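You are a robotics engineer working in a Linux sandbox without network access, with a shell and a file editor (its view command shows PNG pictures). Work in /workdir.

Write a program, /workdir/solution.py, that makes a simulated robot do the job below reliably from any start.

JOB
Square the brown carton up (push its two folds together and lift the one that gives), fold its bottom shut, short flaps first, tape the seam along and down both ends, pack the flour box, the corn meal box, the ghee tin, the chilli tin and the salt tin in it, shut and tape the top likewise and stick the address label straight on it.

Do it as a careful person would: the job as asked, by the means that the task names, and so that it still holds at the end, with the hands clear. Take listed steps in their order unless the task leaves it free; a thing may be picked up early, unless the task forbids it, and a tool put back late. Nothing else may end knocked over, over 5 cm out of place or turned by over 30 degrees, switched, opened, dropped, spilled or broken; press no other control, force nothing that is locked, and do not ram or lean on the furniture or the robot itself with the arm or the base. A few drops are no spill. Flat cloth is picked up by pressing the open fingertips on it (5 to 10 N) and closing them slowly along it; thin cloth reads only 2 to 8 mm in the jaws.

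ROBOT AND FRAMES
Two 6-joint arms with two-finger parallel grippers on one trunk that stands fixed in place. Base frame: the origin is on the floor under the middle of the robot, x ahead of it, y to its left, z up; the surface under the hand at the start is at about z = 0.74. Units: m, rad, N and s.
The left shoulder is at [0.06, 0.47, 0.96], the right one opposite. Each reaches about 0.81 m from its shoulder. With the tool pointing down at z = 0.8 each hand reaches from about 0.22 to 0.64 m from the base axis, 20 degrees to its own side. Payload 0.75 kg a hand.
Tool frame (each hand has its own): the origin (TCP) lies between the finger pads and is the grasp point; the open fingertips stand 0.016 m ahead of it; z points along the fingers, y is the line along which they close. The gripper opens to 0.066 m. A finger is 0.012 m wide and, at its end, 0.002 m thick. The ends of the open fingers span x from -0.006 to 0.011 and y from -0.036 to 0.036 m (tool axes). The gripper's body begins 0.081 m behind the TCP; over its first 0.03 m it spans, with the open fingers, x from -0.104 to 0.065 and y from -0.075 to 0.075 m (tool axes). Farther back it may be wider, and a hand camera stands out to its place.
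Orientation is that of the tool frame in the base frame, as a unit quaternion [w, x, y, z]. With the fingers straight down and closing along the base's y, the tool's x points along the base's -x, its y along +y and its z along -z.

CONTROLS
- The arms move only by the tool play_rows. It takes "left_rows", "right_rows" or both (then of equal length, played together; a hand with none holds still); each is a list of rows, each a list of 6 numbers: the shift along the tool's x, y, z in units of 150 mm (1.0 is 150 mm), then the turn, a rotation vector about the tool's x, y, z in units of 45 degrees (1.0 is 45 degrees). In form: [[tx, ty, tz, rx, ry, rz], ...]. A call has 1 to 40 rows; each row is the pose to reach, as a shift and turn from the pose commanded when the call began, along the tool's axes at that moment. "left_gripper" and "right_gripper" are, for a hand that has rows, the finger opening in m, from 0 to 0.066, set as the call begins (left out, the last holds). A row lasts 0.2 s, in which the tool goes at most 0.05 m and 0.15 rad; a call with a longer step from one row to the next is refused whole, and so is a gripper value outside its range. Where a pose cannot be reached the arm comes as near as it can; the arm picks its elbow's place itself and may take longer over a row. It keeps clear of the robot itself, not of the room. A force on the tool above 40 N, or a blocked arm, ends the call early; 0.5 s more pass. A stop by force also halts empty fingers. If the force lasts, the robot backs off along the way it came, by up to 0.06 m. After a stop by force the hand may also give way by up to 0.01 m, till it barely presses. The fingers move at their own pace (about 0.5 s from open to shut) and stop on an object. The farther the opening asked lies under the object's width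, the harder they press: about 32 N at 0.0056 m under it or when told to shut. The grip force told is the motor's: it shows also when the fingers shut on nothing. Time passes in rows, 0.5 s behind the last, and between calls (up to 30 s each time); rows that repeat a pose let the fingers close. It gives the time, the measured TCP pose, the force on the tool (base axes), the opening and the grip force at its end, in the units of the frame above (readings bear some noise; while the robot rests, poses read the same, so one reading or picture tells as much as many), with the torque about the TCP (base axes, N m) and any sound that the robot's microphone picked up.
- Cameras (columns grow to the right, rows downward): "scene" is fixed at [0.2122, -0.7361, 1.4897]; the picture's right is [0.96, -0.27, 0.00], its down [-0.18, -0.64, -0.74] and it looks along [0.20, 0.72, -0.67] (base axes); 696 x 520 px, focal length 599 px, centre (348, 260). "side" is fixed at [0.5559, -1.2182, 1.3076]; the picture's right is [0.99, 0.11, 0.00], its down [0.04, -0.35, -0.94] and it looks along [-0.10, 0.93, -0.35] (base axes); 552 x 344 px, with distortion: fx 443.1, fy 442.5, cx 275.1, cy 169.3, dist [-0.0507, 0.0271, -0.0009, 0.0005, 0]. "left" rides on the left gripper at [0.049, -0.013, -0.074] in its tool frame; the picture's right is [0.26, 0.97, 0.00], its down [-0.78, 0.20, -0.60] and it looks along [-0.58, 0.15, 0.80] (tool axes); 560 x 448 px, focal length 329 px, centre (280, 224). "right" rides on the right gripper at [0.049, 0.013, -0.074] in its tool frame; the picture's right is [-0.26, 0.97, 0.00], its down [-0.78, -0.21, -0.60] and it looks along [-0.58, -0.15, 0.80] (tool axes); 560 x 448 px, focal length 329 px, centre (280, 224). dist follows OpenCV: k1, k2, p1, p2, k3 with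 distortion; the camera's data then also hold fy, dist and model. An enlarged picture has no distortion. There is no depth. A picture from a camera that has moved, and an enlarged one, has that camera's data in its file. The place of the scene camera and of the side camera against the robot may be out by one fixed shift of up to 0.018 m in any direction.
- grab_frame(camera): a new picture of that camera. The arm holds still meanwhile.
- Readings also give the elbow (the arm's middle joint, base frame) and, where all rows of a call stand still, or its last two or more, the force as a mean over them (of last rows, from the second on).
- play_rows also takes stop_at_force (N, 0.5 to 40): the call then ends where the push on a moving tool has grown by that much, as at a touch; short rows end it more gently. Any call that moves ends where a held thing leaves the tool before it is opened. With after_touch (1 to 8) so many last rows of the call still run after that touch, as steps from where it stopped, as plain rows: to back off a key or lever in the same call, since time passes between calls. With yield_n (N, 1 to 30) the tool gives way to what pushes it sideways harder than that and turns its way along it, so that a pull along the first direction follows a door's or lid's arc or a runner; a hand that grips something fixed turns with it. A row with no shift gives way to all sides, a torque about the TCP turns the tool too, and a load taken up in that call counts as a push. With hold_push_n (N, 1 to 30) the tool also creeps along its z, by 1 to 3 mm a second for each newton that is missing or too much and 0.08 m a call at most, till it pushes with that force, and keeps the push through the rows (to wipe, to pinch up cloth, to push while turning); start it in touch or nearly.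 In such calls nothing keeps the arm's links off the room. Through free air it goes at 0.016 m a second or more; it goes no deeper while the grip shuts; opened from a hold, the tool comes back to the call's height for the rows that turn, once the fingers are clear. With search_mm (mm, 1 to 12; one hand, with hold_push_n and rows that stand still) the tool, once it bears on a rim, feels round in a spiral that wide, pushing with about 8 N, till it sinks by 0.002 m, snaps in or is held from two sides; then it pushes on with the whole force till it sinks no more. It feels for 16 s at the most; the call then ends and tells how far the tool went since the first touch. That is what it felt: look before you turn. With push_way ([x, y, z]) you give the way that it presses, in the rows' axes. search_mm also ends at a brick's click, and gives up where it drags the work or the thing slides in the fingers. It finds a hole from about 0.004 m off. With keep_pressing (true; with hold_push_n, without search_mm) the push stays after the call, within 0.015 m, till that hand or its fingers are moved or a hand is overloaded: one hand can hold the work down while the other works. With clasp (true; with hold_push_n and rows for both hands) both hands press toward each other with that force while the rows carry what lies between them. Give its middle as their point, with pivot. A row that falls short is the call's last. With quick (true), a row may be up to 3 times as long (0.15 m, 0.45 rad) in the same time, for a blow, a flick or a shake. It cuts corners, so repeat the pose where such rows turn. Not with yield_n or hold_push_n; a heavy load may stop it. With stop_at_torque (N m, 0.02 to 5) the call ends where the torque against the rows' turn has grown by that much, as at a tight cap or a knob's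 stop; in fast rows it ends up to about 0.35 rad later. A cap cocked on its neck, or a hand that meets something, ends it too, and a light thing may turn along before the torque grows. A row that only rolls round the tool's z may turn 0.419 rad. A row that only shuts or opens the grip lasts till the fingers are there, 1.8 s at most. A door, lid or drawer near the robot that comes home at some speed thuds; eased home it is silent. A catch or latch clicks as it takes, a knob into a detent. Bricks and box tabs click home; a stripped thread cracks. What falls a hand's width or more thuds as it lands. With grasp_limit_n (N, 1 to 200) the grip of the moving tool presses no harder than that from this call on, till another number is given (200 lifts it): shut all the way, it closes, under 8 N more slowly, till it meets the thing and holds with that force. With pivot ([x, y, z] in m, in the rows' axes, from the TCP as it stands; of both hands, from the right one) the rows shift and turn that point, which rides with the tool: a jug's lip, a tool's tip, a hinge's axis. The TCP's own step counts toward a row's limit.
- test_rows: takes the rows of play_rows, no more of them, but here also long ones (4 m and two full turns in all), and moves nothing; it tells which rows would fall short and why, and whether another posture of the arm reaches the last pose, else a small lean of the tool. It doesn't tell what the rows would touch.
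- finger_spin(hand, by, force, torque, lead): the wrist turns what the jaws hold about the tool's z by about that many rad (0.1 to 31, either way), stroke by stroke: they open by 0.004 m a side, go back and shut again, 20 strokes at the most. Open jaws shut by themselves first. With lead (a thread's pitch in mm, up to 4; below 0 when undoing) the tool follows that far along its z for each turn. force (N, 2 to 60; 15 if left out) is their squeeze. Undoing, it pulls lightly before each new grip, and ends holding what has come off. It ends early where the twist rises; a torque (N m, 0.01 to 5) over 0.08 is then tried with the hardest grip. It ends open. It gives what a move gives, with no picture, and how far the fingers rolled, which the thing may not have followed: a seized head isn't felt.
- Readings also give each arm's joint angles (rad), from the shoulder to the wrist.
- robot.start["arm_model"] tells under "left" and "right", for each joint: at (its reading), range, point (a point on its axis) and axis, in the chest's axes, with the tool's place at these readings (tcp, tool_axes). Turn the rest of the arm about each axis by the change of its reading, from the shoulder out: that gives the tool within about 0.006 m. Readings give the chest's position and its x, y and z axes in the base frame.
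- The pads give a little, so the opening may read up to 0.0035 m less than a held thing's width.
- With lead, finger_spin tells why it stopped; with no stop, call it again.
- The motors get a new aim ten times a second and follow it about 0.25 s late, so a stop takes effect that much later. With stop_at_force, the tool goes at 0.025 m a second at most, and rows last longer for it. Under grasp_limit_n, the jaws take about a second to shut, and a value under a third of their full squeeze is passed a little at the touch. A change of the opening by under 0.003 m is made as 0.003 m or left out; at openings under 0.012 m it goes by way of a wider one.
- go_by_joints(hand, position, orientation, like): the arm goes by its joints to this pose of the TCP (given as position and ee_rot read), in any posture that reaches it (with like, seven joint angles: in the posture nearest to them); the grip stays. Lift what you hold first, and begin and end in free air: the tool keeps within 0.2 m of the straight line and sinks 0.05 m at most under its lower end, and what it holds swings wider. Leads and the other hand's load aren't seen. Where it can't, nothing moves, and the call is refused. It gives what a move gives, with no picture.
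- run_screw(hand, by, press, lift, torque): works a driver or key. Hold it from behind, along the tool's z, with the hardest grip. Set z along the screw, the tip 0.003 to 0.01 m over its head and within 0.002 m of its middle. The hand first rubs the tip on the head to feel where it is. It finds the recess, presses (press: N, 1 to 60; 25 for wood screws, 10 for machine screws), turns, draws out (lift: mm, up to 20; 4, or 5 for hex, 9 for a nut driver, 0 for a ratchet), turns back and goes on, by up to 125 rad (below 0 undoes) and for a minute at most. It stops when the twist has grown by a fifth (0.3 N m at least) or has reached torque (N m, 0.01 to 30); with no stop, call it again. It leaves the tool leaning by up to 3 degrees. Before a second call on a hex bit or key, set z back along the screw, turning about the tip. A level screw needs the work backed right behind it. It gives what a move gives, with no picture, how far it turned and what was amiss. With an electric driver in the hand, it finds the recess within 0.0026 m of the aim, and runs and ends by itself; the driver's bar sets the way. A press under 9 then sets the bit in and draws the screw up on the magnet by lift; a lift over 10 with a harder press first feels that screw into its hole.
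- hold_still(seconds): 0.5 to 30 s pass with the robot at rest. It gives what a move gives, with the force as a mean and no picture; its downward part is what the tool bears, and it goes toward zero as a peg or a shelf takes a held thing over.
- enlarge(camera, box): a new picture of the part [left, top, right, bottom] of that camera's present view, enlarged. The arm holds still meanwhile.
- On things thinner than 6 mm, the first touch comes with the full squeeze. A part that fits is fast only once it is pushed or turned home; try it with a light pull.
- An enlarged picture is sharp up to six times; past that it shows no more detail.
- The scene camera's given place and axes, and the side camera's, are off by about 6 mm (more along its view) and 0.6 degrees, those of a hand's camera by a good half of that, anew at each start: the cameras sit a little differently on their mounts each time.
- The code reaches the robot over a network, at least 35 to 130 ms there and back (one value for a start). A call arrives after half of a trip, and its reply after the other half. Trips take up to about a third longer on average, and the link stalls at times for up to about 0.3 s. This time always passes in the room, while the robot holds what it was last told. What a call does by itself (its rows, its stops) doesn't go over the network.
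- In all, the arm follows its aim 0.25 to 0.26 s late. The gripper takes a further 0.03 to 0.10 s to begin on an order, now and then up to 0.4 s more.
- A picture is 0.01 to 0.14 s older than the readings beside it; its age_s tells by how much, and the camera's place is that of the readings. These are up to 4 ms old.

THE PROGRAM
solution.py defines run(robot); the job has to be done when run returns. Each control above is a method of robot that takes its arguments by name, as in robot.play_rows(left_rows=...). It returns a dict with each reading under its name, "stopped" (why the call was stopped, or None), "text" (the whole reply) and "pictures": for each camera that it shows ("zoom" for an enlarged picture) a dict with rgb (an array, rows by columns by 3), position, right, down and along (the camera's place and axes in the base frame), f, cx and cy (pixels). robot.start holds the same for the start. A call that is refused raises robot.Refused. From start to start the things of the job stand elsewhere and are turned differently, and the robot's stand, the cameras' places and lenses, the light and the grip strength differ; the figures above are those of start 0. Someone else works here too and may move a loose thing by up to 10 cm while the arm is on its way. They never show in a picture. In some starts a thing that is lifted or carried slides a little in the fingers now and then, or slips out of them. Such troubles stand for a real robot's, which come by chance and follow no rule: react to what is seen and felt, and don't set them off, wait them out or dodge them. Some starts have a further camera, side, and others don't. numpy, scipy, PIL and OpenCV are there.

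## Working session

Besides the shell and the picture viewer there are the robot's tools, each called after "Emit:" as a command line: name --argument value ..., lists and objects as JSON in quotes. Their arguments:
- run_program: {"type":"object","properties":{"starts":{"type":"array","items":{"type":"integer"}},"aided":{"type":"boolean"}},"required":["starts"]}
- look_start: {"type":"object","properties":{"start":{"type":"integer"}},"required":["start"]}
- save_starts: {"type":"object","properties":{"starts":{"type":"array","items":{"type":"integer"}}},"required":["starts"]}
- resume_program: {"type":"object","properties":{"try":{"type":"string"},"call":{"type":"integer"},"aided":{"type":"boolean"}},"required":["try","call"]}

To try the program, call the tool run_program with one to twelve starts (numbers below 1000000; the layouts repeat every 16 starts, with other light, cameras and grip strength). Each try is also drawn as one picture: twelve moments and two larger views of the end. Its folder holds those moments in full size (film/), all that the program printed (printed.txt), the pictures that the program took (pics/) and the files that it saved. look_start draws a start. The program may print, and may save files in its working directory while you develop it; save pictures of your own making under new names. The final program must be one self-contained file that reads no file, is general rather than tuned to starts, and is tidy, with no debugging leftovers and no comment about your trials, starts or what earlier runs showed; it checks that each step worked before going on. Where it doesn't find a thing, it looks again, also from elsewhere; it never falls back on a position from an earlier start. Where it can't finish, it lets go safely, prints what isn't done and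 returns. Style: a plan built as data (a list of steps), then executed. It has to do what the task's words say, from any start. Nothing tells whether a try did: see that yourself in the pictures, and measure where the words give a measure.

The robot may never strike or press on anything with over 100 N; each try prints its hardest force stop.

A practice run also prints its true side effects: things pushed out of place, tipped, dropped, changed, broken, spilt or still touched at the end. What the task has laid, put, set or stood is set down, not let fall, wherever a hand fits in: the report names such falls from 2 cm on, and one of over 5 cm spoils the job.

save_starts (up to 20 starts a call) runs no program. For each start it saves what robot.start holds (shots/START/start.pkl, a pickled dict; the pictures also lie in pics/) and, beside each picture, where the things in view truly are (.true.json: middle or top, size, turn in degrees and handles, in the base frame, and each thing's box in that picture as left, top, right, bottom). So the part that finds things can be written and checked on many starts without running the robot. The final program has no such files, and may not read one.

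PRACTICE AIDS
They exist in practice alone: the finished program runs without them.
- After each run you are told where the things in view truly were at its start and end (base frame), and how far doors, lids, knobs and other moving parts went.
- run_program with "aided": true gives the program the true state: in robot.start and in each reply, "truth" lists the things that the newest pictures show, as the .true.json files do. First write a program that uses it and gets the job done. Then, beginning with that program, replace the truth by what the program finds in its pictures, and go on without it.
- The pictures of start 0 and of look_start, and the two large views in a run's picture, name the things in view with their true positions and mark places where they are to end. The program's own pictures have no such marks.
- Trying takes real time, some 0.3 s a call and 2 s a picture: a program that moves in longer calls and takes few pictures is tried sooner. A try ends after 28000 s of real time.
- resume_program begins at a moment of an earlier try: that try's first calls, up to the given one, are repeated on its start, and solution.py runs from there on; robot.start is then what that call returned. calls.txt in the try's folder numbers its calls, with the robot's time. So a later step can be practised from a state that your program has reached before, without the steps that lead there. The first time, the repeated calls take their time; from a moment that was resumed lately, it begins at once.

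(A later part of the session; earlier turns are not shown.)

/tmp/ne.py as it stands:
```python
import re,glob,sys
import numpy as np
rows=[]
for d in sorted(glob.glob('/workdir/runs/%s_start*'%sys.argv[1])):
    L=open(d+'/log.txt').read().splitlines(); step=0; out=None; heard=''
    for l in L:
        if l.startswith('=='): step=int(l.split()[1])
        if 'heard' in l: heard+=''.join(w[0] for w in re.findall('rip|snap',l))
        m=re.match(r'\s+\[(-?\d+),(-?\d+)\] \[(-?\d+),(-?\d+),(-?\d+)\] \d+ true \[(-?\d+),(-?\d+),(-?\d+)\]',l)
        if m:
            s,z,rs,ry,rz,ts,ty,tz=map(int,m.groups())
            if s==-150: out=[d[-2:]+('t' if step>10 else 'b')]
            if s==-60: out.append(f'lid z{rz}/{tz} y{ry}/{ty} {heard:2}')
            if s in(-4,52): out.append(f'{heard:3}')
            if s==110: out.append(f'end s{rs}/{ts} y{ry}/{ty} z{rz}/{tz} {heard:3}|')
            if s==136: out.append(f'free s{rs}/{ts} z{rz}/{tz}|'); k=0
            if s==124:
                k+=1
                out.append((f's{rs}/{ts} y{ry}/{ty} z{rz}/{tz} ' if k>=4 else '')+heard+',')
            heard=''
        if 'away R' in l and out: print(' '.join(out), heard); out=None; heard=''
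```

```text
truly, at the start (base frame, m): brown carton middle [0.469, 0.184, 0.742], turned -81.0 degrees; flour box middle [0.587, 0.405, 0.761], turned 154.0 degrees; brown carton inside top [0.425, 0.177, 0.818], turned -81.0 degrees; corn meal box middle [0.614, 0.588, 0.761], turned 156.0 degrees; ghee tin middle [0.444, 0.489, 0.761], turned -97.0 degrees; chilli tin middle [0.46, 0.574, 0.758], turned 103.0 degrees; salt tin middle [0.392, 0.374, 0.758], turned 94.0 degrees; address label middle [0.637, -0.327, 0.815], turned -85.0 degrees; brown carton back bottom flap middle [0.404, 0.022, 0.751], turned to 0.0 degrees (shut 90.0, open 0.0); brown carton front bottom flap middle [0.382, 0.17, 0.742], turned to 0.0 degrees (shut 90.0, open 0.0); brown carton left bottom flap middle [0.381, 0.201, 0.748], turned to 0.0 degrees (shut 90.0, open 0.0); brown carton back wall middle [0.492, 0.035, 0.751], turned to 178.0 degrees (shut 90.0, open 0.0); brown carton left wall middle [0.465, 0.213, 0.748], turned to 2.0 degrees (shut 90.0, open 0.0); brown carton back top flap middle [0.58, 0.049, 0.751], turned to 0.0 degrees (shut 90.0, open 0.0); brown carton right top flap middle [0.58, 0.018, 0.744], turned to -0.0 degrees (shut 90.0, open 0.0); brown carton front top flap middle [0.557, 0.197, 0.742], turned to 0.0 degrees (shut 90.0, open 0.0)
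truly, at the end (base frame, m): brown carton middle [0.359, -0.03, 0.792], turned 165.0 degrees; flour box middle [0.332, 0.063, 0.768], turned 166.0 degrees; corn meal box middle [0.331, 0.062, 0.81], turned -15.0 degrees; ghee tin middle [0.424, -0.013, 0.768], turned -158.0 degrees; chilli tin middle [0.449, 0.061, 0.765], turned 113.0 degrees; salt tin middle [0.395, 0.045, 0.764], turned 94.0 degrees; address label middle [0.373, 0.014, 0.846], turned -105.0 degrees; brown carton back top flap middle [0.386, 0.083, 0.843], turned to 90.3 degrees (shut 90.0, open 0.0); brown carton back wall middle [0.396, 0.119, 0.792], turned to 91.4 degrees (shut 90.0, open 0.0); brown carton right top flap middle [0.311, 0.063, 0.839], turned to 90.0 degrees (shut 90.0, open 0.0); brown carton right wall middle [0.274, 0.072, 0.792], turned to 88.6 degrees (shut 90.0, open 0.0); brown carton front top flap middle [0.369, 0.007, 0.843], turned to 90.3 degrees (shut 90.0, open 0.0); brown carton left top flap middle [0.444, 0.026, 0.839], turned to 90.0 degrees (shut 90.0, open 0.0); brown carton back bottom flap middle [0.386, 0.083, 0.742], turned to 90.0 degrees (shut 90.0, open 0.0); brown carton left wall middle [0.481, 0.017, 0.792], turned to 88.6 degrees (shut 90.0, open 0.0); label feeder middle [0.663, -0.325, 0.777], turned -85.0 degrees
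truly, parts that move: brown carton back bottom flap turns from 90 (shut) to 0 (open) degrees: 0 at the start, -2.1 to 90.4 on the way, 90 at the end; brown carton front bottom flap turns from 90 (shut) to 0 (open) degrees: 0 at the start, 0 to 90.4 on the way, 90 at the end; brown carton left bottom flap turns from 90 (shut) to 0 (open) degrees: 0 at the start, 0 to 149.5 on the way, 89.7 at the end; brown carton back wall turns from 90 (shut) to 0 (open) degrees: 178 at the start, 45 to 178 on the way, 91.4 at the end; brown carton left wall turns from 90 (shut) to 0 (open) degrees: 2 at the start, 2 to 97.9 on the way, 88.6 at the end; brown carton back top flap turns from 90 (shut) to 0 (open) degrees: 0 at the start, -106.6 to 90.3 on the way, 90.3 at the end; brown carton right top flap turns from 90 (shut) to 0 (open) degrees: -0 at the start, -104.3 to 95.5 on the way, 90 at the end; brown carton front top flap turns from 90 (shut) to 0 (open) degrees: 0 at the start, -109.1 to 90.3 on the way, 90.3 at the end

start 66: the program ran to its end; ended at 1436 s after 691 calls; force stops 0; side effects: none; picture: runs/116_start66/film.png
truly, at the start (base frame, m): brown carton middle [0.37, 0.205, 0.742], turned -90.0 degrees; flour box middle [0.495, 0.374, 0.761], turned 74.0 degrees; brown carton inside top [0.325, 0.205, 0.818], turned -90.0 degrees; corn meal box middle [0.442, 0.542, 0.761], turned -91.0 degrees; ghee tin middle [0.342, 0.431, 0.761], turned 68.0 degrees; chilli tin middle [0.23, 0.383, 0.758], turned -97.0 degrees; salt tin middle [0.267, 0.513, 0.758], turned -13.0 degrees; address label middle [0.475, -0.31, 0.815], turned -90.0 degrees; brown carton back bottom flap middle [0.281, 0.055, 0.751], turned to 0.0 degrees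 (shut 90.0, open 0.0); brown carton right bottom flap middle [0.285, 0.025, 0.744], turned to -0.0 degrees (shut 90.0, open 0.0); brown carton back wall middle [0.37, 0.055, 0.751], turned to 178.0 degrees (shut 90.0, open 0.0); brown carton right wall middle [0.37, 0.025, 0.744], turned to 2.0 degrees (shut 90.0, open 0.0); brown carton front bottom flap middle [0.281, 0.205, 0.742], turned to 0.0 degrees (shut 90.0, open 0.0); brown carton back top flap middle [0.459, 0.055, 0.751], turned to 0.0 degrees (shut 90.0, open 0.0); brown carton left bottom flap middle [0.285, 0.235, 0.748], turned to 0.0 degrees (shut 90.0, open 0.0); red tape gun middle [0.384, -0.151, 0.769], turned 10.0 degrees
truly, at the end (base frame, m): brown carton middle [0.327, -0.026, 0.792], turned 165.0 degrees; flour box middle [0.294, 0.065, 0.81], turned 164.0 degrees; brown carton inside top [0.348, 0.048, 0.748], turned 165.0 degrees; corn meal box middle [0.298, 0.067, 0.768], turned -15.0 degrees; ghee tin middle [0.388, -0.003, 0.768], turned 13.0 degrees; chilli tin middle [0.413, 0.064, 0.765], turned -52.0 degrees; salt tin middle [0.361, 0.048, 0.764], turned -41.0 degrees; address label middle [0.336, 0.02, 0.845], turned -107.0 degrees; label feeder middle [0.501, -0.31, 0.777], turned -90.0 degrees; brown carton back top flap middle [0.353, 0.086, 0.843], turned to 90.2 degrees (shut 90.0, open 0.0); brown carton back wall middle [0.363, 0.123, 0.792], turned to 92.0 degrees (shut 90.0, open 0.0); brown carton right top flap middle [0.279, 0.068, 0.839], turned to 89.9 degrees (shut 90.0, open 0.0); red tape gun middle [0.384, -0.151, 0.769], turned 10.0 degrees; brown carton right wall middle [0.242, 0.077, 0.792], turned to 88.0 degrees (shut 90.0, open 0.0); brown carton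 left top flap middle [0.411, 0.029, 0.839], turned to 89.9 degrees (shut 90.0, open 0.0); brown carton front top flap middle [0.337, 0.011, 0.843], turned to 90.3 degrees (shut 90.0, open 0.0)
truly, parts that move: brown carton back bottom flap turns from 90 (shut) to 0 (open) degrees: 0 at the start, -2 to 90.4 on the way, 90 at the end; brown carton right bottom flap turns from 90 (shut) to 0 (open) degrees: -0 at the start, -0 to 149.8 on the way, 89.7 at the end; brown carton back wall turns from 90 (shut) to 0 (open) degrees: 178 at the start, 45 to 178 on the way, 92 at the end; brown carton right wall turns from 90 (shut) to 0 (open) degrees: 2 at the start, 2 to 135 on the way, 88 at the end; brown carton front bottom flap turns from 90 (shut) to 0 (open) degrees: 0 at the start, 0 to 90.4 on the way, 90 at the end; brown carton back top flap turns from 90 (shut) to 0 (open) degrees: 0 at the start, -103 to 90.3 on the way, 90.2 at the end; brown carton left bottom flap turns from 90 (shut) to 0 (open) degrees: 0 at the start, 0 to 148.7 on the way, 89.7 at the end; brown carton left wall turns from 90 (shut) to 0 (open) degrees: 2 at the start, 2 to 97 on the way, 88 at the end

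start 71: the program ran to its end; ended at 1351 s after 673 calls; force stops 0; side effects: none; picture: runs/116_start71/film.png
truly, at the start (base frame, m): brown carton middle [0.419, 0.132, 0.742], turned -109.0 degrees; flour box middle [0.393, 0.371, 0.761], turned 1.0 degrees; brown carton inside top [0.377, 0.146, 0.818], turned -109.0 degrees; corn meal box middle [0.541, 0.351, 0.761], turned -175.0 degrees; ghee tin middle [0.291, 0.327, 0.761], turned 85.0 degrees; chilli tin middle [0.242, 0.409, 0.758], turned -69.0 degrees; salt tin middle [0.341, 0.53, 0.758], turned 84.0 degrees; address label middle [0.422, -0.469, 0.815], turned -67.0 degrees; brown carton back bottom flap middle [0.286, 0.019, 0.751], turned to 0.0 degrees (shut 90.0, open 0.0); brown carton right bottom flap middle [0.28, -0.011, 0.744], turned to -0.0 degrees (shut 90.0, open 0.0); brown carton back wall middle [0.37, -0.01, 0.751], turned to 178.0 degrees (shut 90.0, open 0.0); brown carton right wall middle [0.36, -0.039, 0.744], turned to 2.0 degrees (shut 90.0, open 0.0); brown carton front bottom flap middle [0.335, 0.161, 0.742], turned to 0.0 degrees (shut 90.0, open 0.0); brown carton left bottom flap middle [0.349, 0.188, 0.748], turned to 0.0 degrees (shut 90.0, open 0.0); brown carton back top flap middle [0.454, -0.039, 0.751], turned to 0.0 degrees (shut 90.0, open 0.0); brown carton right top flap middle [0.44, -0.066, 0.744], turned to -0.0 degrees (shut 90.0, open 0.0)
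truly, at the end (base frame, m): brown carton middle [0.339, -0.039, 0.792], turned 160.0 degrees; brown carton inside top [0.365, 0.033, 0.748], turned 160.0 degrees; corn meal box middle [0.317, 0.059, 0.81], turned -18.0 degrees; ghee tin middle [0.404, -0.021, 0.768], turned 47.0 degrees; chilli tin middle [0.434, 0.038, 0.765], turned -43.0 degrees; salt tin middle [0.378, 0.037, 0.764], turned 53.0 degrees; address label middle [0.347, 0.007, 0.845], turned -109.0 degrees; red tape gun middle [0.391, -0.268, 0.769], turned 5.0 degrees; label feeder middle [0.446, -0.459, 0.777], turned -67.0 degrees; brown carton back top flap middle [0.372, 0.071, 0.843], turned to 90.3 degrees (shut 90.0, open 0.0); brown carton back wall middle [0.385, 0.107, 0.792], turned to 92.3 degrees (shut 90.0, open 0.0); brown carton right top flap middle [0.298, 0.058, 0.839], turned to 90.0 degrees (shut 90.0, open 0.0); brown carton right wall middle [0.261, 0.07, 0.792], turned to 87.7 degrees (shut 90.0, open 0.0); brown carton front top flap middle [0.352, -0.003, 0.843], turned to 90.3 degrees (shut 90.0, open 0.0); brown carton left top flap middle [0.426, 0.01, 0.839], turned to 90.0 degrees (shut 90.0, open 0.0); brown carton back bottom flap middle [0.372, 0.071, 0.742], turned to 90.0 degrees (shut 90.0, open 0.0)
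truly, parts that move: brown carton back bottom flap turns from 90 (shut) to 0 (open) degrees: 0 at the start, -2 to 90.3 on the way, 90 at the end; brown carton right bottom flap turns from 90 (shut) to 0 (open) degrees: -0 at the start, -0 to 149.5 on the way, 89.7 at the end; brown carton back wall turns from 90 (shut) to 0 (open) degrees: 178 at the start, 45 to 178 on the way, 92.3 at the end; brown carton right wall turns from 90 (shut) to 0 (open) degrees: 2 at the start, 2 to 135 on the way, 87.7 at the end; brown carton front bottom flap turns from 90 (shut) to 0 (open) degrees: 0 at the start, -0.1 to 90.3 on the way, 90 at the end; brown carton left bottom flap turns from 90 (shut) to 0 (open) degrees: 0 at the start, 0 to 147.7 on the way, 89.7 at the end; brown carton back top flap turns from 90 (shut) to 0 (open) degrees: 0 at the start, -102.1 to 90.3 on the way, 90.3 at the end; brown carton right top flap turns from 90 (shut) to 0 (open) degrees: -0 at the start, -101.7 to 95.2 on the way, 90 at the end

start 54: the program ran to its end; ended at 1398 s after 697 calls; force stops 0; side effects: none; picture: runs/116_start54/film.png
truly, at the start (base frame, m): brown carton middle [0.461, 0.141, 0.742], turned -104.0 degrees; flour box middle [0.626, 0.404, 0.761], turned -100.0 degrees; brown carton inside top [0.417, 0.152, 0.818], turned -104.0 degrees; corn meal box middle [0.265, 0.304, 0.761], turned -10.0 degrees; ghee tin middle [0.525, 0.343, 0.761], turned 0.0 degrees; chilli tin middle [0.314, 0.462, 0.758], turned 159.0 degrees; salt tin middle [0.403, 0.332, 0.758], turned 148.0 degrees; address label middle [0.644, -0.371, 0.815], turned -96.0 degrees; brown carton back bottom flap middle [0.338, 0.017, 0.751], turned to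 0.0 degrees (shut 90.0, open 0.0); brown carton back wall middle [0.424, -0.004, 0.751], turned to 178.0 degrees (shut 90.0, open 0.0); brown carton right wall middle [0.417, -0.034, 0.744], turned to 2.0 degrees (shut 90.0, open 0.0); brown carton front bottom flap middle [0.374, 0.163, 0.742], turned to 0.0 degrees (shut 90.0, open 0.0); brown carton left bottom flap middle [0.385, 0.191, 0.748], turned to 0.0 degrees (shut 90.0, open 0.0); brown carton back top flap middle [0.511, -0.026, 0.751], turned to 0.0 degrees (shut 90.0, open 0.0); brown carton left wall middle [0.468, 0.171, 0.748], turned to 2.0 degrees (shut 90.0, open 0.0); red tape gun middle [0.418, -0.206, 0.769], turned 21.0 degrees
truly, at the end (base frame, m): brown carton middle [0.34, -0.043, 0.792], turned 160.0 degrees; flour box middle [0.32, 0.05, 0.81], turned -20.0 degrees; corn meal box middle [0.321, 0.051, 0.768], turned -20.0 degrees; chilli tin middle [0.435, 0.037, 0.765], turned 153.0 degrees; salt tin middle [0.384, 0.028, 0.764], turned 146.0 degrees; address label middle [0.355, -0.004, 0.845], turned -112.0 degrees; red tape gun middle [0.422, -0.203, 0.769], turned 21.0 degrees; brown carton back top flap middle [0.379, 0.066, 0.843], turned to 90.3 degrees (shut 90.0, open 0.0); brown carton back wall middle [0.392, 0.102, 0.792], turned to 90.9 degrees (shut 90.0, open 0.0); brown carton right top flap middle [0.302, 0.054, 0.839], turned to 90.0 degrees (shut 90.0, open 0.0); brown carton right wall middle [0.266, 0.066, 0.792], turned to 89.1 degrees (shut 90.0, open 0.0); brown carton front top flap middle [0.354, -0.007, 0.843], turned to 90.3 degrees (shut 90.0, open 0.0); brown carton left top flap middle [0.43, 0.005, 0.839], turned to 90.0 degrees (shut 90.0, open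 0.0); brown carton back bottom flap middle [0.379, 0.066, 0.742], turned to 90.0 degrees (shut 90.0, open 0.0); brown carton left wall middle [0.466, -0.008, 0.792], turned to 89.1 degrees (shut 90.0, open 0.0); brown carton front bottom flap middle [0.354, -0.007, 0.742], turned to 90.0 degrees (shut 90.0, open 0.0)
truly, parts that move: brown carton back bottom flap turns from 90 (shut) to 0 (open) degrees: 0 at the start, -2 to 90.6 on the way, 90 at the end; brown carton back wall turns from 90 (shut) to 0 (open) degrees: 178 at the start, 45 to 178 on the way, 90.9 at the end; brown carton right wall turns from 90 (shut) to 0 (open) degrees: 2 at the start, 2 to 135 on the way, 89.1 at the end; brown carton front bottom flap turns from 90 (shut) to 0 (open) degrees: 0 at the start, 0 to 90.5 on the way, 90 at the end; brown carton left bottom flap turns from 90 (shut) to 0 (open) degrees: 0 at the start, 0 to 149.8 on the way, 89.7 at the end; brown carton back top flap turns from 90 (shut) to 0 (open) degrees: 0 at the start, -106.3 to 90.3 on the way, 90.3 at the end; brown carton left wall turns from 90 (shut) to 0 (open) degrees: 2 at the start, 2 to 96.3 on the way, 89.1 at the end; brown carton left top flap turns from 90 (shut) to 0 (open) degrees: 0 at the start, -105.1 to 124.5 on the way, 90 at the end

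start 62: the program ran to its end; ended at 1571 s after 751 calls; force stops 0; side effects: none; picture: runs/116_start62/film.png
truly, at the start (base frame, m): flour box middle [0.652, 0.369, 0.761], turned -37.0 degrees; brown carton inside top [0.475, 0.205, 0.818], turned -90.0 degrees; corn meal box middle [0.653, 0.546, 0.761], turned 9.0 degrees; ghee tin middle [0.374, 0.515, 0.761], turned 85.0 degrees; chilli tin middle [0.564, 0.565, 0.758], turned 38.0 degrees; salt tin middle [0.346, 0.404, 0.758], turned 89.0 degrees; address label middle [0.625, -0.31, 0.815], turned -90.0 degrees; brown carton back bottom flap middle [0.431, 0.055, 0.751], turned to 0.0 degrees (shut 90.0, open 0.0); brown carton right bottom flap middle [0.435, 0.025, 0.744], turned to -0.0 degrees (shut 90.0, open 0.0); brown carton back wall middle [0.52, 0.055, 0.751], turned to 178.0 degrees (shut 90.0, open 0.0); red tape gun middle [0.534, -0.151, 0.769], turned 10.0 degrees; brown carton front bottom flap middle [0.431, 0.205, 0.742], turned to 0.0 degrees (shut 90.0, open 0.0); brown carton left bottom flap middle [0.435, 0.235, 0.748], turned to 0.0 degrees (shut 90.0, open 0.0); brown carton back top flap middle [0.609, 0.055, 0.751], turned to 0.0 degrees (shut 90.0, open 0.0); brown carton left wall middle [0.52, 0.235, 0.748], turned to 2.0 degrees (shut 90.0, open 0.0); brown carton front top flap middle [0.609, 0.205, 0.742], turned to 0.0 degrees (shut 90.0, open 0.0)
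truly, at the end (base frame, m): brown carton middle [0.341, -0.045, 0.792], turned 156.0 degrees; flour box middle [0.327, 0.047, 0.768], turned -24.0 degrees; brown carton inside top [0.373, 0.025, 0.748], turned 156.0 degrees; corn meal box middle [0.329, 0.049, 0.81], turned 156.0 degrees; ghee tin middle [0.404, -0.036, 0.768], turned 5.0 degrees; chilli tin middle [0.44, 0.029, 0.765], turned 10.0 degrees; salt tin middle [0.387, 0.021, 0.764], turned 79.0 degrees; address label middle [0.356, -0.004, 0.845], turned -115.0 degrees; brown carton back top flap middle [0.388, 0.061, 0.843], turned to 90.2 degrees (shut 90.0, open 0.0); brown carton right top flap middle [0.31, 0.054, 0.839], turned to 89.9 degrees (shut 90.0, open 0.0); brown carton back wall middle [0.404, 0.095, 0.792], turned to 90.3 degrees (shut 90.0, open 0.0); brown carton right wall middle [0.275, 0.069, 0.792], turned to 89.7 degrees (shut 90.0, open 0.0); brown carton front top flap middle [0.357, -0.01, 0.843], turned to 90.2 degrees (shut 90.0, open 0.0); brown carton left top flap middle [0.435, -0.003, 0.839], turned to 89.9 degrees (shut 90.0, open 0.0); red tape gun middle [0.531, -0.148, 0.769], turned 10.0 degrees; brown carton right bottom flap middle [0.31, 0.054, 0.745], turned to 89.7 degrees (shut 90.0, open 0.0)
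truly, parts that move: brown carton back bottom flap turns from 90 (shut) to 0 (open) degrees: 0 at the start, -2.1 to 90.6 on the way, 90 at the end; brown carton right bottom flap turns from 90 (shut) to 0 (open) degrees: -0 at the start, -0 to 141.5 on the way, 89.7 at the end; brown carton back wall turns from 90 (shut) to 0 (open) degrees: 178 at the start, 45 to 178 on the way, 90.3 at the end; brown carton front bottom flap turns from 90 (shut) to 0 (open) degrees: 0 at the start, 0 to 90.6 on the way, 90 at the end; brown carton left bottom flap turns from 90 (shut) to 0 (open) degrees: 0 at the start, 0 to 150.2 on the way, 89.7 at the end; brown carton back top flap turns from 90 (shut) to 0 (open) degrees: 0 at the start, -104.2 to 90.3 on the way, 90.2 at the end; brown carton left wall turns from 90 (shut) to 0 (open) degrees: 2 at the start, 2 to 97.1 on the way, 89.7 at the end; brown carton front top flap turns from 90 (shut) to 0 (open) degrees: 0 at the start, -103.7 to 90.3 on the way, 90.2 at the end

start 56: the program ran to its end; ended at 1378 s after 669 calls; force stops 0; side effects: none; picture: runs/116_start56/film.png
truly, at the start (base frame, m): brown carton middle [0.438, 0.176, 0.742], turned -90.0 degrees; flour box middle [0.456, 0.448, 0.761], turned -35.0 degrees; brown carton inside top [0.394, 0.176, 0.818], turned -90.0 degrees; corn meal box middle [0.575, 0.519, 0.761], turned 24.0 degrees; ghee tin middle [0.298, 0.356, 0.761], turned -72.0 degrees; chilli tin middle [0.446, 0.635, 0.758], turned -171.0 degrees; salt tin middle [0.28, 0.47, 0.758], turned 159.0 degrees; address label middle [0.438, -0.37, 0.815], turned -64.0 degrees; brown carton back bottom flap middle [0.35, 0.026, 0.751], turned to 0.0 degrees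 (shut 90.0, open 0.0); brown carton right bottom flap middle [0.354, -0.004, 0.744], turned to -0.0 degrees (shut 90.0, open 0.0); brown carton back wall middle [0.439, 0.026, 0.751], turned to 178.0 degrees (shut 90.0, open 0.0); brown carton front bottom flap middle [0.35, 0.176, 0.742], turned to 0.0 degrees (shut 90.0, open 0.0); brown carton left bottom flap middle [0.353, 0.206, 0.748], turned to 0.0 degrees (shut 90.0, open 0.0); brown carton back top flap middle [0.527, 0.026, 0.751], turned to 0.0 degrees (shut 90.0, open 0.0); brown carton right top flap middle [0.524, -0.004, 0.744], turned to -0.0 degrees (shut 90.0, open 0.0); brown carton left wall middle [0.438, 0.206, 0.748], turned to 2.0 degrees (shut 90.0, open 0.0)
truly, at the end (base frame, m): brown carton middle [0.343, -0.043, 0.792], turned 160.0 degrees; flour box middle [0.323, 0.047, 0.768], turned -20.0 degrees; brown carton inside top [0.37, 0.029, 0.748], turned 160.0 degrees; corn meal box middle [0.323, 0.05, 0.81], turned 160.0 degrees; ghee tin middle [0.411, -0.034, 0.768], turned -112.0 degrees; chilli tin middle [0.437, 0.036, 0.765], turned 173.0 degrees; salt tin middle [0.379, 0.029, 0.761], turned 115.0 degrees; address label middle [0.359, 0.001, 0.845], turned -110.0 degrees; label feeder middle [0.461, -0.359, 0.777], turned -64.0 degrees; brown carton back top flap middle [0.384, 0.065, 0.843], turned to 90.3 degrees (shut 90.0, open 0.0); brown carton back wall middle [0.397, 0.101, 0.792], turned to 89.9 degrees (shut 90.0, open 0.0); brown carton right top flap middle [0.306, 0.052, 0.839], turned to 90.0 degrees (shut 90.0, open 0.0); brown carton right wall middle [0.27, 0.066, 0.792], turned to 90.1 degrees (shut 90.0, open 0.0); red tape gun middle [0.514, -0.18,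 0.769], turned 0.0 degrees; brown carton front top flap middle [0.357, -0.008, 0.843], turned to 90.3 degrees (shut 90.0, open 0.0); brown carton left top flap middle [0.435, 0.005, 0.839], turned to 90.0 degrees (shut 90.0, open 0.0)
truly, parts that move: brown carton back bottom flap turns from 90 (shut) to 0 (open) degrees: 0 at the start, -2 to 91 on the way, 90 at the end; brown carton right bottom flap turns from 90 (shut) to 0 (open) degrees: -0 at the start, -0 to 144.1 on the way, 89.7 at the end; brown carton back wall turns from 90 (shut) to 0 (open) degrees: 178 at the start, 45 to 178 on the way, 89.9 at the end; brown carton front bottom flap turns from 90 (shut) to 0 (open) degrees: 0 at the start, 0 to 90.9 on the way, 90 at the end; brown carton left bottom flap turns from 90 (shut) to 0 (open) degrees: 0 at the start, 0 to 150.3 on the way, 89.7 at the end; brown carton back top flap turns from 90 (shut) to 0 (open) degrees: 0 at the start, -108.6 to 90.3 on the way, 90.3 at the end; brown carton right top flap turns from 90 (shut) to 0 (open) degrees: -0 at the start, -106 to 95.5 on the way, 90 at the end; brown carton left wall turns from 90 (shut) to 0 (open) degrees: 2 at the start, 2 to 97.4 on the way, 90.1 at the end
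```

```bash
cd /workdir/dev; ./sm 116 2>&1 | head -120; python3 /tmp/ne.py 116 2>&1 | head -60
```

```text
-- 116_start35 == 16 park (call 633, 1263 s, view 97)
-- 116_start37 == 16 park (call 675, 1374 s, view 103)
-- 116_start41 == 16 park (call 686, 1428 s, view 110)
-- 116_start43 == 16 park (call 642, 1298 s, view 98)
-- 116_start50 == 16 park (call 799, 1628 s, view 121)
 7 taped? False [0. 0.] [62. 86. 90. 90.]
 7 CHECK FAILED tape the bottom
-- 116_start54 == 16 park (call 695, 1390 s, view 113)
-- 116_start55 == 16 park (call 672, 1323 s, view 106)
-- 116_start56 == 16 park (call 667, 1370 s, view 106)
-- 116_start58 == 16 park (call 721, 1488 s, view 116)
-- 116_start62 == 16 park (call 749, 1563 s, view 118)
 11 STOPPED stopped in row 4 (left hand): the held thing left the tool; the commanded pose is now the measured one 1026.1
-- 116_start66 == 16 park (call 689, 1428 s, view 105)
-- 116_start71 == 16 park (call 671, 1343 s, view 105)
35b lid z15/15 y-2/-2 r  rr  rr  end s114/112 y-2/-2 z9/9 rr | free s134/132 z-8/-7| , , r, s117/123 y-2/-2 z-4/-10 , s116/124 y-5/-4 z-40/-47 rr, s
35t lid z15/14 y2/0 r  rr  rr  end s115/115 y5/7 z7/6 rr | free s137/138 z-4/-4| , , r, s115/122 y-3/-2 z-7/-14 , s114/122 y-5/-1 z-42/-50 rr, srs
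37b lid z15/15 y0/-3 r  rr  rr  end s116/114 y2/0 z9/8 rr | free s138/138 z-6/-3| r, , , s118/123 y-2/-4 z-6/-9 , s117/124 y-3/-4 z-42/-48 rr, s
37t lid z15/15 y-2/-4 r  rr  rr  end s117/116 y3/4 z6/6 rr | free s139/136 z-7/-4| , r, , s118/123 y-1/1 z-9/-14 , s118/123 y-4/-1 z-43/-50 rr, s
41b lid z15/16 y0/-2 r  rrr rr  end s107/103 y0/-4 z14/15 rr | free s136/132 z-6/-2| , r, , s118/124 y-2/-6 z-6/-14 , s114/124 y-5/-10 z-42/-52 rr, s
41t lid z15/15 y-1/-3 r  rr  rr  end s120/116 y4/3 z6/7 rr | free s138/132 z-6/-7| , r, , s115/122 y-1/1 z-9/-25 , s115/122 y-2/0 z-45/-59 rsr, s
43b lid z15/14 y0/-1 r  rr  rr  end s116/114 y2/0 z8/7 rr | free s137/133 z-6/-4| , r, , s114/123 y-2/-5 z-5/-17 , s113/124 y-2/-6 z-42/-54 rr, s
43t lid z15/14 y3/-2 r  rr  rr  end s118/117 y5/4 z5/4 rr | free s138/133 z-4/-2| , , r, s113/122 y-3/-3 z-9/-20 , s113/123 y-4/-4 z-43/-55 rsr, s
50b s
50b lid z15/15 y2/-1 r  rrr rr  end s108/102 y0/-1 z15/14 rr | free s137/133 z-5/-2| , r, , s119/123 y-2/-2 z-6/-13 , s117/123 y-3/-4 z-43/-52 rr, s
50t lid z15/15 y1/0 r  rr  rr  end s114/111 y2/1 z9/8 rr | free s136/132 z-6/-3| , r, , s117/122 y-1/-1 z-8/-14 , s116/123 y-4/-3 z-43/-52 rrsr, s
54b lid z15/15 y0/-1 r  rr  rr  end s117/113 y1/-1 z8/8 rr | free s137/135 z-8/-6| r, , , s119/123 y-3/-4 z-7/-12 , s118/124 y-4/-4 z-42/-49 rr, s
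54t lid z15/14 y-1/-1 r  rr  rr  end s116/114 y2/4 z7/6 rr | free s137/136 z-8/-5| , r, , s118/123 y-2/1 z-9/-14 , s116/123 y-3/-2 z-42/-48 rr, s
55b lid z15/15 y0/-2 r  rr  rr  end s112/109 y0/-3 z13/13 rr | free s136/132 z-7/-2| , , r, s120/125 y-3/-6 z-6/-11 , s118/122 y-4/-7 z-41/-46 rr, s
55t lid z15/15 y1/-2 r  rr  rr  end s114/111 y4/2 z7/8 rr | free s135/132 z-8/-3| , , r, s118/123 y-2/-4 z-7/-12 , s115/123 y-2/-4 z-42/-49 rr, s
56b lid z15/14 y0/1 r  rr  rr  end s117/115 y4/2 z7/6 rr | free s138/135 z-5/-4| , , r, s113/122 y-4/-7 z-6/-18 r, s112/122 y-6/-5 z-42/-55 r, s
56t lid z15/15 y0/-2 r  rr  rr  end s116/114 y3/-1 z7/7 rr | free s137/133 z-8/-5| , , r, s113/122 y-4/-9 z-7/-18 , s112/124 y-4/-8 z-42/-55 rrsr, s
58b lid z15/15 y1/-2 r  rr  rr  end s103/103 y0/-2 z15/15 rr | free s133/132 z-6/-4| , , r, s118/125 y-2/-4 z-6/-12 , s117/123 y-3/-6 z-42/-48 rr, s
58t lid z15/15 y1/1 r  rr  rr  end s115/113 y4/4 z8/7 rr | free s135/134 z-7/-6| , r, , s116/122 y-2/-3 z-5/-10 , s115/121 y-4/-2 z-41/-48 rr, s
62b lid z15/14 y1/1 r  rr  rr  end s116/114 y2/2 z8/7 rr | free s136/134 z-6/-5| , , r, s119/123 y-4/-5 z-7/-11 , s117/122 y-5/-5 z-42/-48 rr, s
62t lid z15/14 y-1/0 r  rr  rr  end s113/113 y3/6 z8/8 rr | free s135/136 z-4/-3| , r, , s115/123 y-1/0 z-8/-14 , s115/123 y-5/-3 z-43/-49 rr, srs
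66b lid z15/15 y2/1 r  rrr rr  end s107/104 y2/1 z15/15 rr | free s136/132 z-5/-2| , r, , s120/124 y-2/-4 z-8/-14 , s119/122 y-4/-4 z-45/-51 rr, s
66t lid z15/15 y0/2 r  rr  rr  end s116/113 y3/-2 z7/6 r  | free s138/136 z-7/-5| , , r, s117/121 y-1/-8 z-8/-13 , s115/123 y-5/-11 z-42/-50 rr, srs
71b lid z15/15 y-2/-4 r  rrr rr  end s106/103 y-4/-8 z15/15 rr | free s137/133 z-6/-1| , r, , s114/123 y-3/-7 z-6/-19 , s113/125 y-4/-8 z-43/-54 rr, s
71t lid z15/15 y1/0 rr rr  rr  end s111/104 y2/0 z12/12 rr | free s133/128 z-5/-1| , , r, s112/123 y-4/-3 z-9/-22 , s112/123 y-3/-2 z-46/-59 rsr, s
```

```bash
cd /workdir/dev; wc -l *.py; cat mk.sh; cat b; cat plan.py; cat dbg.py
```

```text
    41 c1.py
   424 core.py
   153 dbg.py
    39 dry.py
    24 dryhook.py
     4 ed.py
   250 j0.py
   221 j1.py
   288 j2.py
   247 j3.py
   123 j4.py
    60 j5.py
    31 mont.py
    14 off.py
    17 p1.py
    68 plan.py
   190 poses.py
    17 recal.py
    22 topv.py
    28 ut.py
    11 v1.py
    17 v2.py
     8 v3.py
    17 v4.py
     7 v5.py
     3 v6.py
   309 vis.py
    38 vt.py
  2671 total
#!/bin/bash
cd /workdir/dev; cat "$@" > /workdir/solution.py; python3 -m py_compile /workdir/solution.py
#!/bin/bash
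# b [extra python lines]: builds the development solution
cd /workdir/dev; printf '%s\n' "$@" > /tmp/extra.py
./mk.sh core.py vis.py j0.py j1.py poses.py $(ls j[2-9].py) plan.py dbg.py /tmp/extra.py


# ---------------------------------------------------------------- the plan

def stance(name):
    """A check that the carton, as last measured, is in this stance."""
    return lambda job: job.stance == name


def flaps(long=(-90, 120), short=(-90, 120)):
    """A check that the upper flaps, as last measured, lie within these ranges of angles."""
    return lambda job: all(low < angle < high for angle, (low, high) in zip(job.flaps, (long, long, short, short)))


def let_go(job):
    """Put the tape gun back, take the hands off whatever they touch, and park them."""
    if job.has_gun and holds_gun(job):
        job.move({job.R: shifted(job.R.aim, max(TABLE + 0.3 - job.R.tips[2], 0) * UP)}, step=0.02)
        put_gun_back(job)
    for arm in job.arms:
        arm.hold(None)
        job.move({arm: arm.aim}, grips={arm: min(arm.gap + 0.015, 0.066)}, rest=2)
        job.move({arm: above(arm, arm.aim, max(TABLE + 0.28 - arm.tips[2], 0))}, step=0.02)
    job.park()


Step = collections.namedtuple("Step", "name act worked tries")
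PLAN = [
    Step("find the carton", calibrate, stance("flat"), 3),
    Step("find the other things", survey, lambda job: len(job.spots) == len(THINGS), 1),
    Step("make room", make_room, lambda job: not in_the_way(job, -0.01), 2),
    Step("square the carton up", square_up, squared, 5),
    Step("stand it bottom up", stand_up, stance("bottom up"), 3),
    Step("fold the bottom's short flaps", fold_bottom_short, flaps(short=(50, 120)), 3),
    Step("fold the bottom's long flaps", fold_bottom_long, flaps(long=(30, 100), short=(50, 120)), 3),
    Step("tape the bottom", tape_bottom, taped, 3),
    Step("tip the box onto its end", tip_over, stance("on end"), 3),
    Step("stand it on its bottom", set_upright, stance("upright"), 3),
    Step("open its top wide", open_wide, flaps(long=(-90, -30), short=(-90, -30)), 3),
    Step("pack the goods", pack, lambda job: len(job.packed) == len(GOODS), 1),
    Step("fold the top's short flaps", fold_top_short, flaps(short=(20, 120)), 3),
    Step("fold the top's long flaps", fold_top_long, flaps(long=(25, 100), short=(20, 120)), 3),
    Step("tape the top", tape_top, taped, 3),
    Step("stick the label on", stick_label, labelled, 1),
]


def carry_out(job, step):
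    for attempt in range(step.tries):
        job.attempt = attempt
        step.act(job)
        if step.worked(job):
            return
        log("   CHECK FAILED", step.name)  #D
    raise Trouble("it did not come out right")


def run(robot):
    job, to_do = Job(robot), list(PLAN)
    try:
        while to_do:
            carry_out(job, to_do[0])
            to_do.pop(0)
        job.park()
    except (Trouble, robot.Refused) as trouble:
        with contextlib.suppress(Trouble, robot.Refused):
            let_go(job)
        print(f"Stopped: {trouble}. Not done: {'; '.join(step.name for step in to_do) or 'park the hands'}.")

# ---------------------------------------------------------------- development aids
import sys, builtins, traceback, pickle, json, time, glob
np.set_printoptions(precision=3, suppress=True, linewidth=200)
VERBOSE, WATCH = False, {}
_logf, TRUTH, COUNT, JOB = [], {}, [0], []
def log(*a, **k):
    if not _logf: _logf.append(open("log.txt", "w"))
    builtins.print(*a, file=_logf[0], flush=True, **k)
def mm(v):
    return str(np.round(np.asarray(v) * 1000).astype(int).tolist()).replace(", ", ",")
def watch_wall(elbow, T):
    for kind, v in (("elbow", elbow[1] - 0.53), ("hand", at(T, HAND)[:, 1].max() - JOB[0].L.wall + 0.003)):
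        if v > 0:
            key = kind + " " + "/".join([f.name for f in traceback.extract_stack()[-7:-2] if f.name not in ("move", "ready", "carry_out", "run", "<listcomp>")])
            WATCH[key] = max(WATCH.get(key, (0,)), (v, mm(T[:3, 3])))
def true(name):
    return TRUTH.get(name, (0, None))[1]
def fresh():
    return {n: t for n, (c, t) in TRUTH.items() if c == COUNT[0]}
def state(tag=""):
    out = []
    for n, t in fresh().items():
        if n == "brown carton": out.append(f"C{mm(t['centre'])} y{t['yaw']:.0f} t{t['tilt']}")
        elif "carton" in n and "now" in t:
            w = n.split()[2:]
            if w[0] in ("back", "right") and w[1] == "wall": continue
            out.append((w[0][0].upper() + ("" if w[1] == "wall" else w[1][0])) + f"={t['now']:.0f}")
    log("   ", tag, " ".join(sorted(out)))
def brief(tag="", arms="LR", st=True):
    job = JOB[0]
    s = str(tag)
    for a in [getattr(job, c) for c in arms]:
        s += f" {a.name[0].upper()} lag={mm(a.lag)} g={a.gap*1000:.1f}"
    state(s) if st else log("   ", s)
def check_flat(job):
    c = true("brown carton")
    if c: log("   flat off by", mm(job.box[:2, 3] - (np.array(c["centre"]) + 0.075 * heading(rad(c["yaw"])))[:2]), round(deg(wrap(yaw_of(job.box) - rad(c["yaw"]))), 1))
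def check_carton(job):
    if job.stance == "flat": check_flat(job)
    elif job.stance in ("upright", "bottom up"): check_box(job)
    else: state(job.stance)
def true_box():
    cs, ys = [], []
    for n, t in fresh().items():
        if "carton" in n and "flap" in n and abs(t["axis"][2]) < 0.3:
            p, a = np.array(t["pivot"]), unit(t["axis"]); short = "left" in n or "right" in n
            inward = np.cross(a, UP if p[2] > (0.79 if JOB[0].upright else 0.866) else -UP)
            cs.append(p + (0.105 if short else 0.075) * inward)
            if not short: ys.append(math.atan2(a[1], a[0]))
    if "brown carton" in fresh(): ys = [rad(true("brown carton")["yaw"])]
    return level([*np.mean(cs, 0)[:2], TABLE], ys[0]) if cs and ys else None
FIXED = {}
def snap(cam, p=None, r=0.2):
    robot = JOB[0].robot
    if p is None: return robot.grab_frame(camera=cam)
    if cam not in FIXED: FIXED[cam] = robot.start.get("pictures", {}).get(cam) or robot.grab_frame(camera=cam)["pictures"][cam]
    P = FIXED[cam]; d = np.asarray(p) - P["position"]; z = d @ P["along"]
    u = P["cx"] + P["f"] * (d @ P["right"]) / z, P["cy"] + P["f"] * (d @ P["down"]) / z; k = P["f"] * r / z
    H, W = P["rgb"].shape[:2]
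    robot.enlarge(camera=cam, box=[int(v) for v in (max(0, u[0] - k * W / H), max(0, u[1] - k), min(W, u[0] + k * W / H), min(H, u[1] + k))])
def both(p, r=0.2):
    snap("scene", p, r); snap("side", p, r)
class Proxy:
    def __init__(s, robot):
        s.r, s.start, s.Refused = robot, robot.start, robot.Refused; s.note(robot.start)
    def note(s, r):
        for t in r.get("truth") or []: TRUTH[t["name"]] = (COUNT[0], t)
        if r.get("heard"): log("      heard", r["heard"], r.get("clock"))
        if r.get("stopped"): log("      STOPPED", r["stopped"][:110], r.get("clock"))
        for k in r:
            if k not in ("stopped", "text", "clock", "truth", "pictures", "chest position", "chest axes", "arm_model", "heard", "taken") and not k.startswith(("left_", "right_", "stop", "hardest")) and "joints allow" not in k and "times" not in k and "hardest" not in k:
                log("      NOTE", k, str(r[k])[:150])
    def __getattr__(s, name):
        def call(**k):
            r = getattr(s.r, name)(**k); COUNT[0] += 1; s.note(r); return r
        return call
def run(robot):
    first, stop = globals().get("FIRST", 0), globals().get("STOP", 99)
    proxy = Proxy(robot)
    if globals().get("RESUME"):
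        f = open(glob.glob(f"/workdir/runs/{RESUME}*/states.pkl")[0], "rb"); S = []
        while True:
            try: S.append(pickle.load(f))
            except EOFError: break
        first, clock, COUNT[0], arms, d, old = min(S, key=lambda s: abs(s[1] - robot.start["clock"]))
        if int(RESUME[:3]) <= 106:
            first += first > 8
            if d.get("gun_home") is not None: d["gun_home"] = shifted(d["gun_home"], -0.029 * UP)
        log("resumed at step", first, clock, robot.start["clock"])
        for n, v in old.items(): TRUTH.setdefault(n, v)
        job = Job.__new__(Job); job.sounds, job.packed, job.gun_home, job.flaps, job.has_gun = "", set(), None, None, False; job.__dict__.update(d); job.robot = proxy
        if "stance" not in d: job.stance = "upright" if d["upright"] else "on end" if d["tipped"] else "bottom up" if d["flaps"] is not None else "tube"
        job.L, job.R = job.arms = tuple(Arm.__new__(Arm) for _ in arms)
        for a, v in zip(job.arms, arms): a.wall = max(d.get("left", 0), 0.62); a.__dict__.update(v)
        job.took(robot.start)
    else:
        job = Job(proxy)
    JOB.append(job)
    if "dry_hook" in globals(): robot.bot = job; dry_hook(job); first = FIRST
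    out, shots = open("states.pkl", "wb"), open("views.pkl", "wb")
    pickle.dump([a.__dict__ for a in job.arms], shots); nview = [0]
    plain = Job.view
    def view(s, arm):
        v = plain(s, arm)
        pickle.dump(dict(n=nview[0], step=now[0], arm=arm.name, rgb=cv2.imencode(".png", v.rgb)[1].tobytes(), f=v.f, centre=v.centre, reading=v.reading, q=v.q, mount=v.mount, gap=arm.gap,
                         offset=arm.offset, lens=arm.lens, truth={n: t for n, (c, t) in TRUTH.items()}, fresh=list(fresh())), shots); shots.flush()
        v.n = nview[0]; nview[0] += 1
        return v
    Job.view = view; now = [0]
    try:
        for i, step in enumerate(PLAN + [Step("park", Job.park, lambda job: True, 1)]):
            if i < first: continue
            pickle.dump((i, job.last["clock"], COUNT[0], [a.__dict__ for a in job.arms], {k: v for k, v in job.__dict__.items() if k not in ("robot", "L", "R", "arms", "last", "views")}, TRUTH), out); out.flush()
            log(f"== {i} {step.name} (call {COUNT[0]}, {job.last['clock']:.0f} s, view {nview[0]})"); now[0] = i
            if i > stop: break
            if "views" not in job.__dict__ and i > 4: job.views = [job.view(a) for a in job.arms]
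            WATCH.clear(); carry_out(job, step)
            for k, v in WATCH.items(): log("   WALL?", k, mm(v[0]), v[1])
        if "after" in globals(): after(job)
    except Exception:
        log("EXC", [(f.name, f.lineno) for f in traceback.extract_tb(sys.exc_info()[2])][1:], repr(sys.exc_info()[1])); builtins.print("EXC", [f.name for f in traceback.extract_tb(sys.exc_info()[2])][1:], sys.exc_info()[1])
def check_spot(job, name):
    t = true({"tape gun": "red tape gun", "label": "address label"}.get(name, name)); F = job.spots[name]
    if t: log("   spot", name, mm(F[:2, 3]), "off", mm(F[:2, 3] - t["centre"][:2]), "" if "tin" in name else round(deg(wrap(yaw_of(F) - rad(t["yaw"]) - (name != "tape gun") * math.pi / 2, math.pi)), 1))
def check_box(job):
    B = true_box()
    if B is not None: log("   box off by", mm(job.box[:2, 3] - B[:2, 3]), round(deg(wrap(yaw_of(job.box) - yaw_of(B), math.pi)), 1))
    state()
def true_gun(G):
    t = fresh().get("red tape gun")
    if not t: return None
    c, h = np.array(t["centre"]), np.array(t["handles"][0]); d = unit(c - h); found = []
    for a in np.arange(-20, 20, 0.25):
        z = rotm(d, rad(a)) @ unit(G[:3, 2] - d * (d @ G[:3, 2])); x = rotm(z, -math.atan2(0.0167, 0.0937)) @ d
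        cost = ((deg(math.acos(z[2])) - t["tilt"]) / 0.8) ** 2 + (deg(wrap(math.atan2(x[1], x[0]) - rad(t["yaw"]))) / (0.5 + 0.7 / max(math.hypot(*x[:2]), 0.01))) ** 2 + (a / 3) ** 2
        found.append((cost, a, z, x))
    _, _, z, x = min(found, key=lambda f: f[:2])
    return pose(c, axes(z, x=x))
def check_gun(job, H):
    if globals().get("GUNVIEWS"): job.view(job.R)
    G = job.R.T @ inv(H); T = true_gun(G)
    if T is not None: D = inv(G) @ T; log("   gun in hand: handle off", mm(at(D, [-0.04, -0.0167, 0]) - [-0.04, -0.0167, 0]), "roller off", mm(at(D, ROLLER) - ROLLER), "turn", np.degrees(rotvec(D[:3, :3])).round(1), "gap", mm(job.R.gap))
def check_roller(job, top, place):
    if globals().get("GUNVIEWS"): job.view(job.R)
    G = job.R.T @ inv(job.grip); T = true_gun(G); B = true_box(); x = ""
    if T is not None and B is not None:
        B = level(B[:3, 3], yaw_of(job.box) + wrap(yaw_of(B) - yaw_of(job.box), math.pi)); T = inv(B) @ T
        x = f"true {mm(at(T, ROLLER) - (LOW if job.upright else HIGH) * UP)} axis {np.round(T[:3, 2], 2)} phi {deg(math.atan2(-T[0, 0], -T[2, 0])):.0f} box {mm(at(inv(job.box), B[:3, 3])[:2])} {deg(yaw_of(inv(job.box) @ B)):.1f}"
    log("     ", mm(place[:2]), mm(at(inv(job.box) @ G, ROLLER) - top * UP), mm(job.R.gap), x, "F", round(np.linalg.norm(job.last["right_contact_force"])))
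def check_label(job, tag):
    t = fresh().get("address label"); B = true_box()
    if t: log("   label", tag, mm(at(inv(job.box), t["centre"])), round(deg(wrap(rad(t["yaw"] + 90) - yaw_of(job.box), math.pi)), 1), "tilt", t["tilt"], t["foot_top_z"], "in hand", mm(at(inv(job.R.T), t["centre"])), "lag", mm(job.R.lag), "gap", job.R.gap)
```

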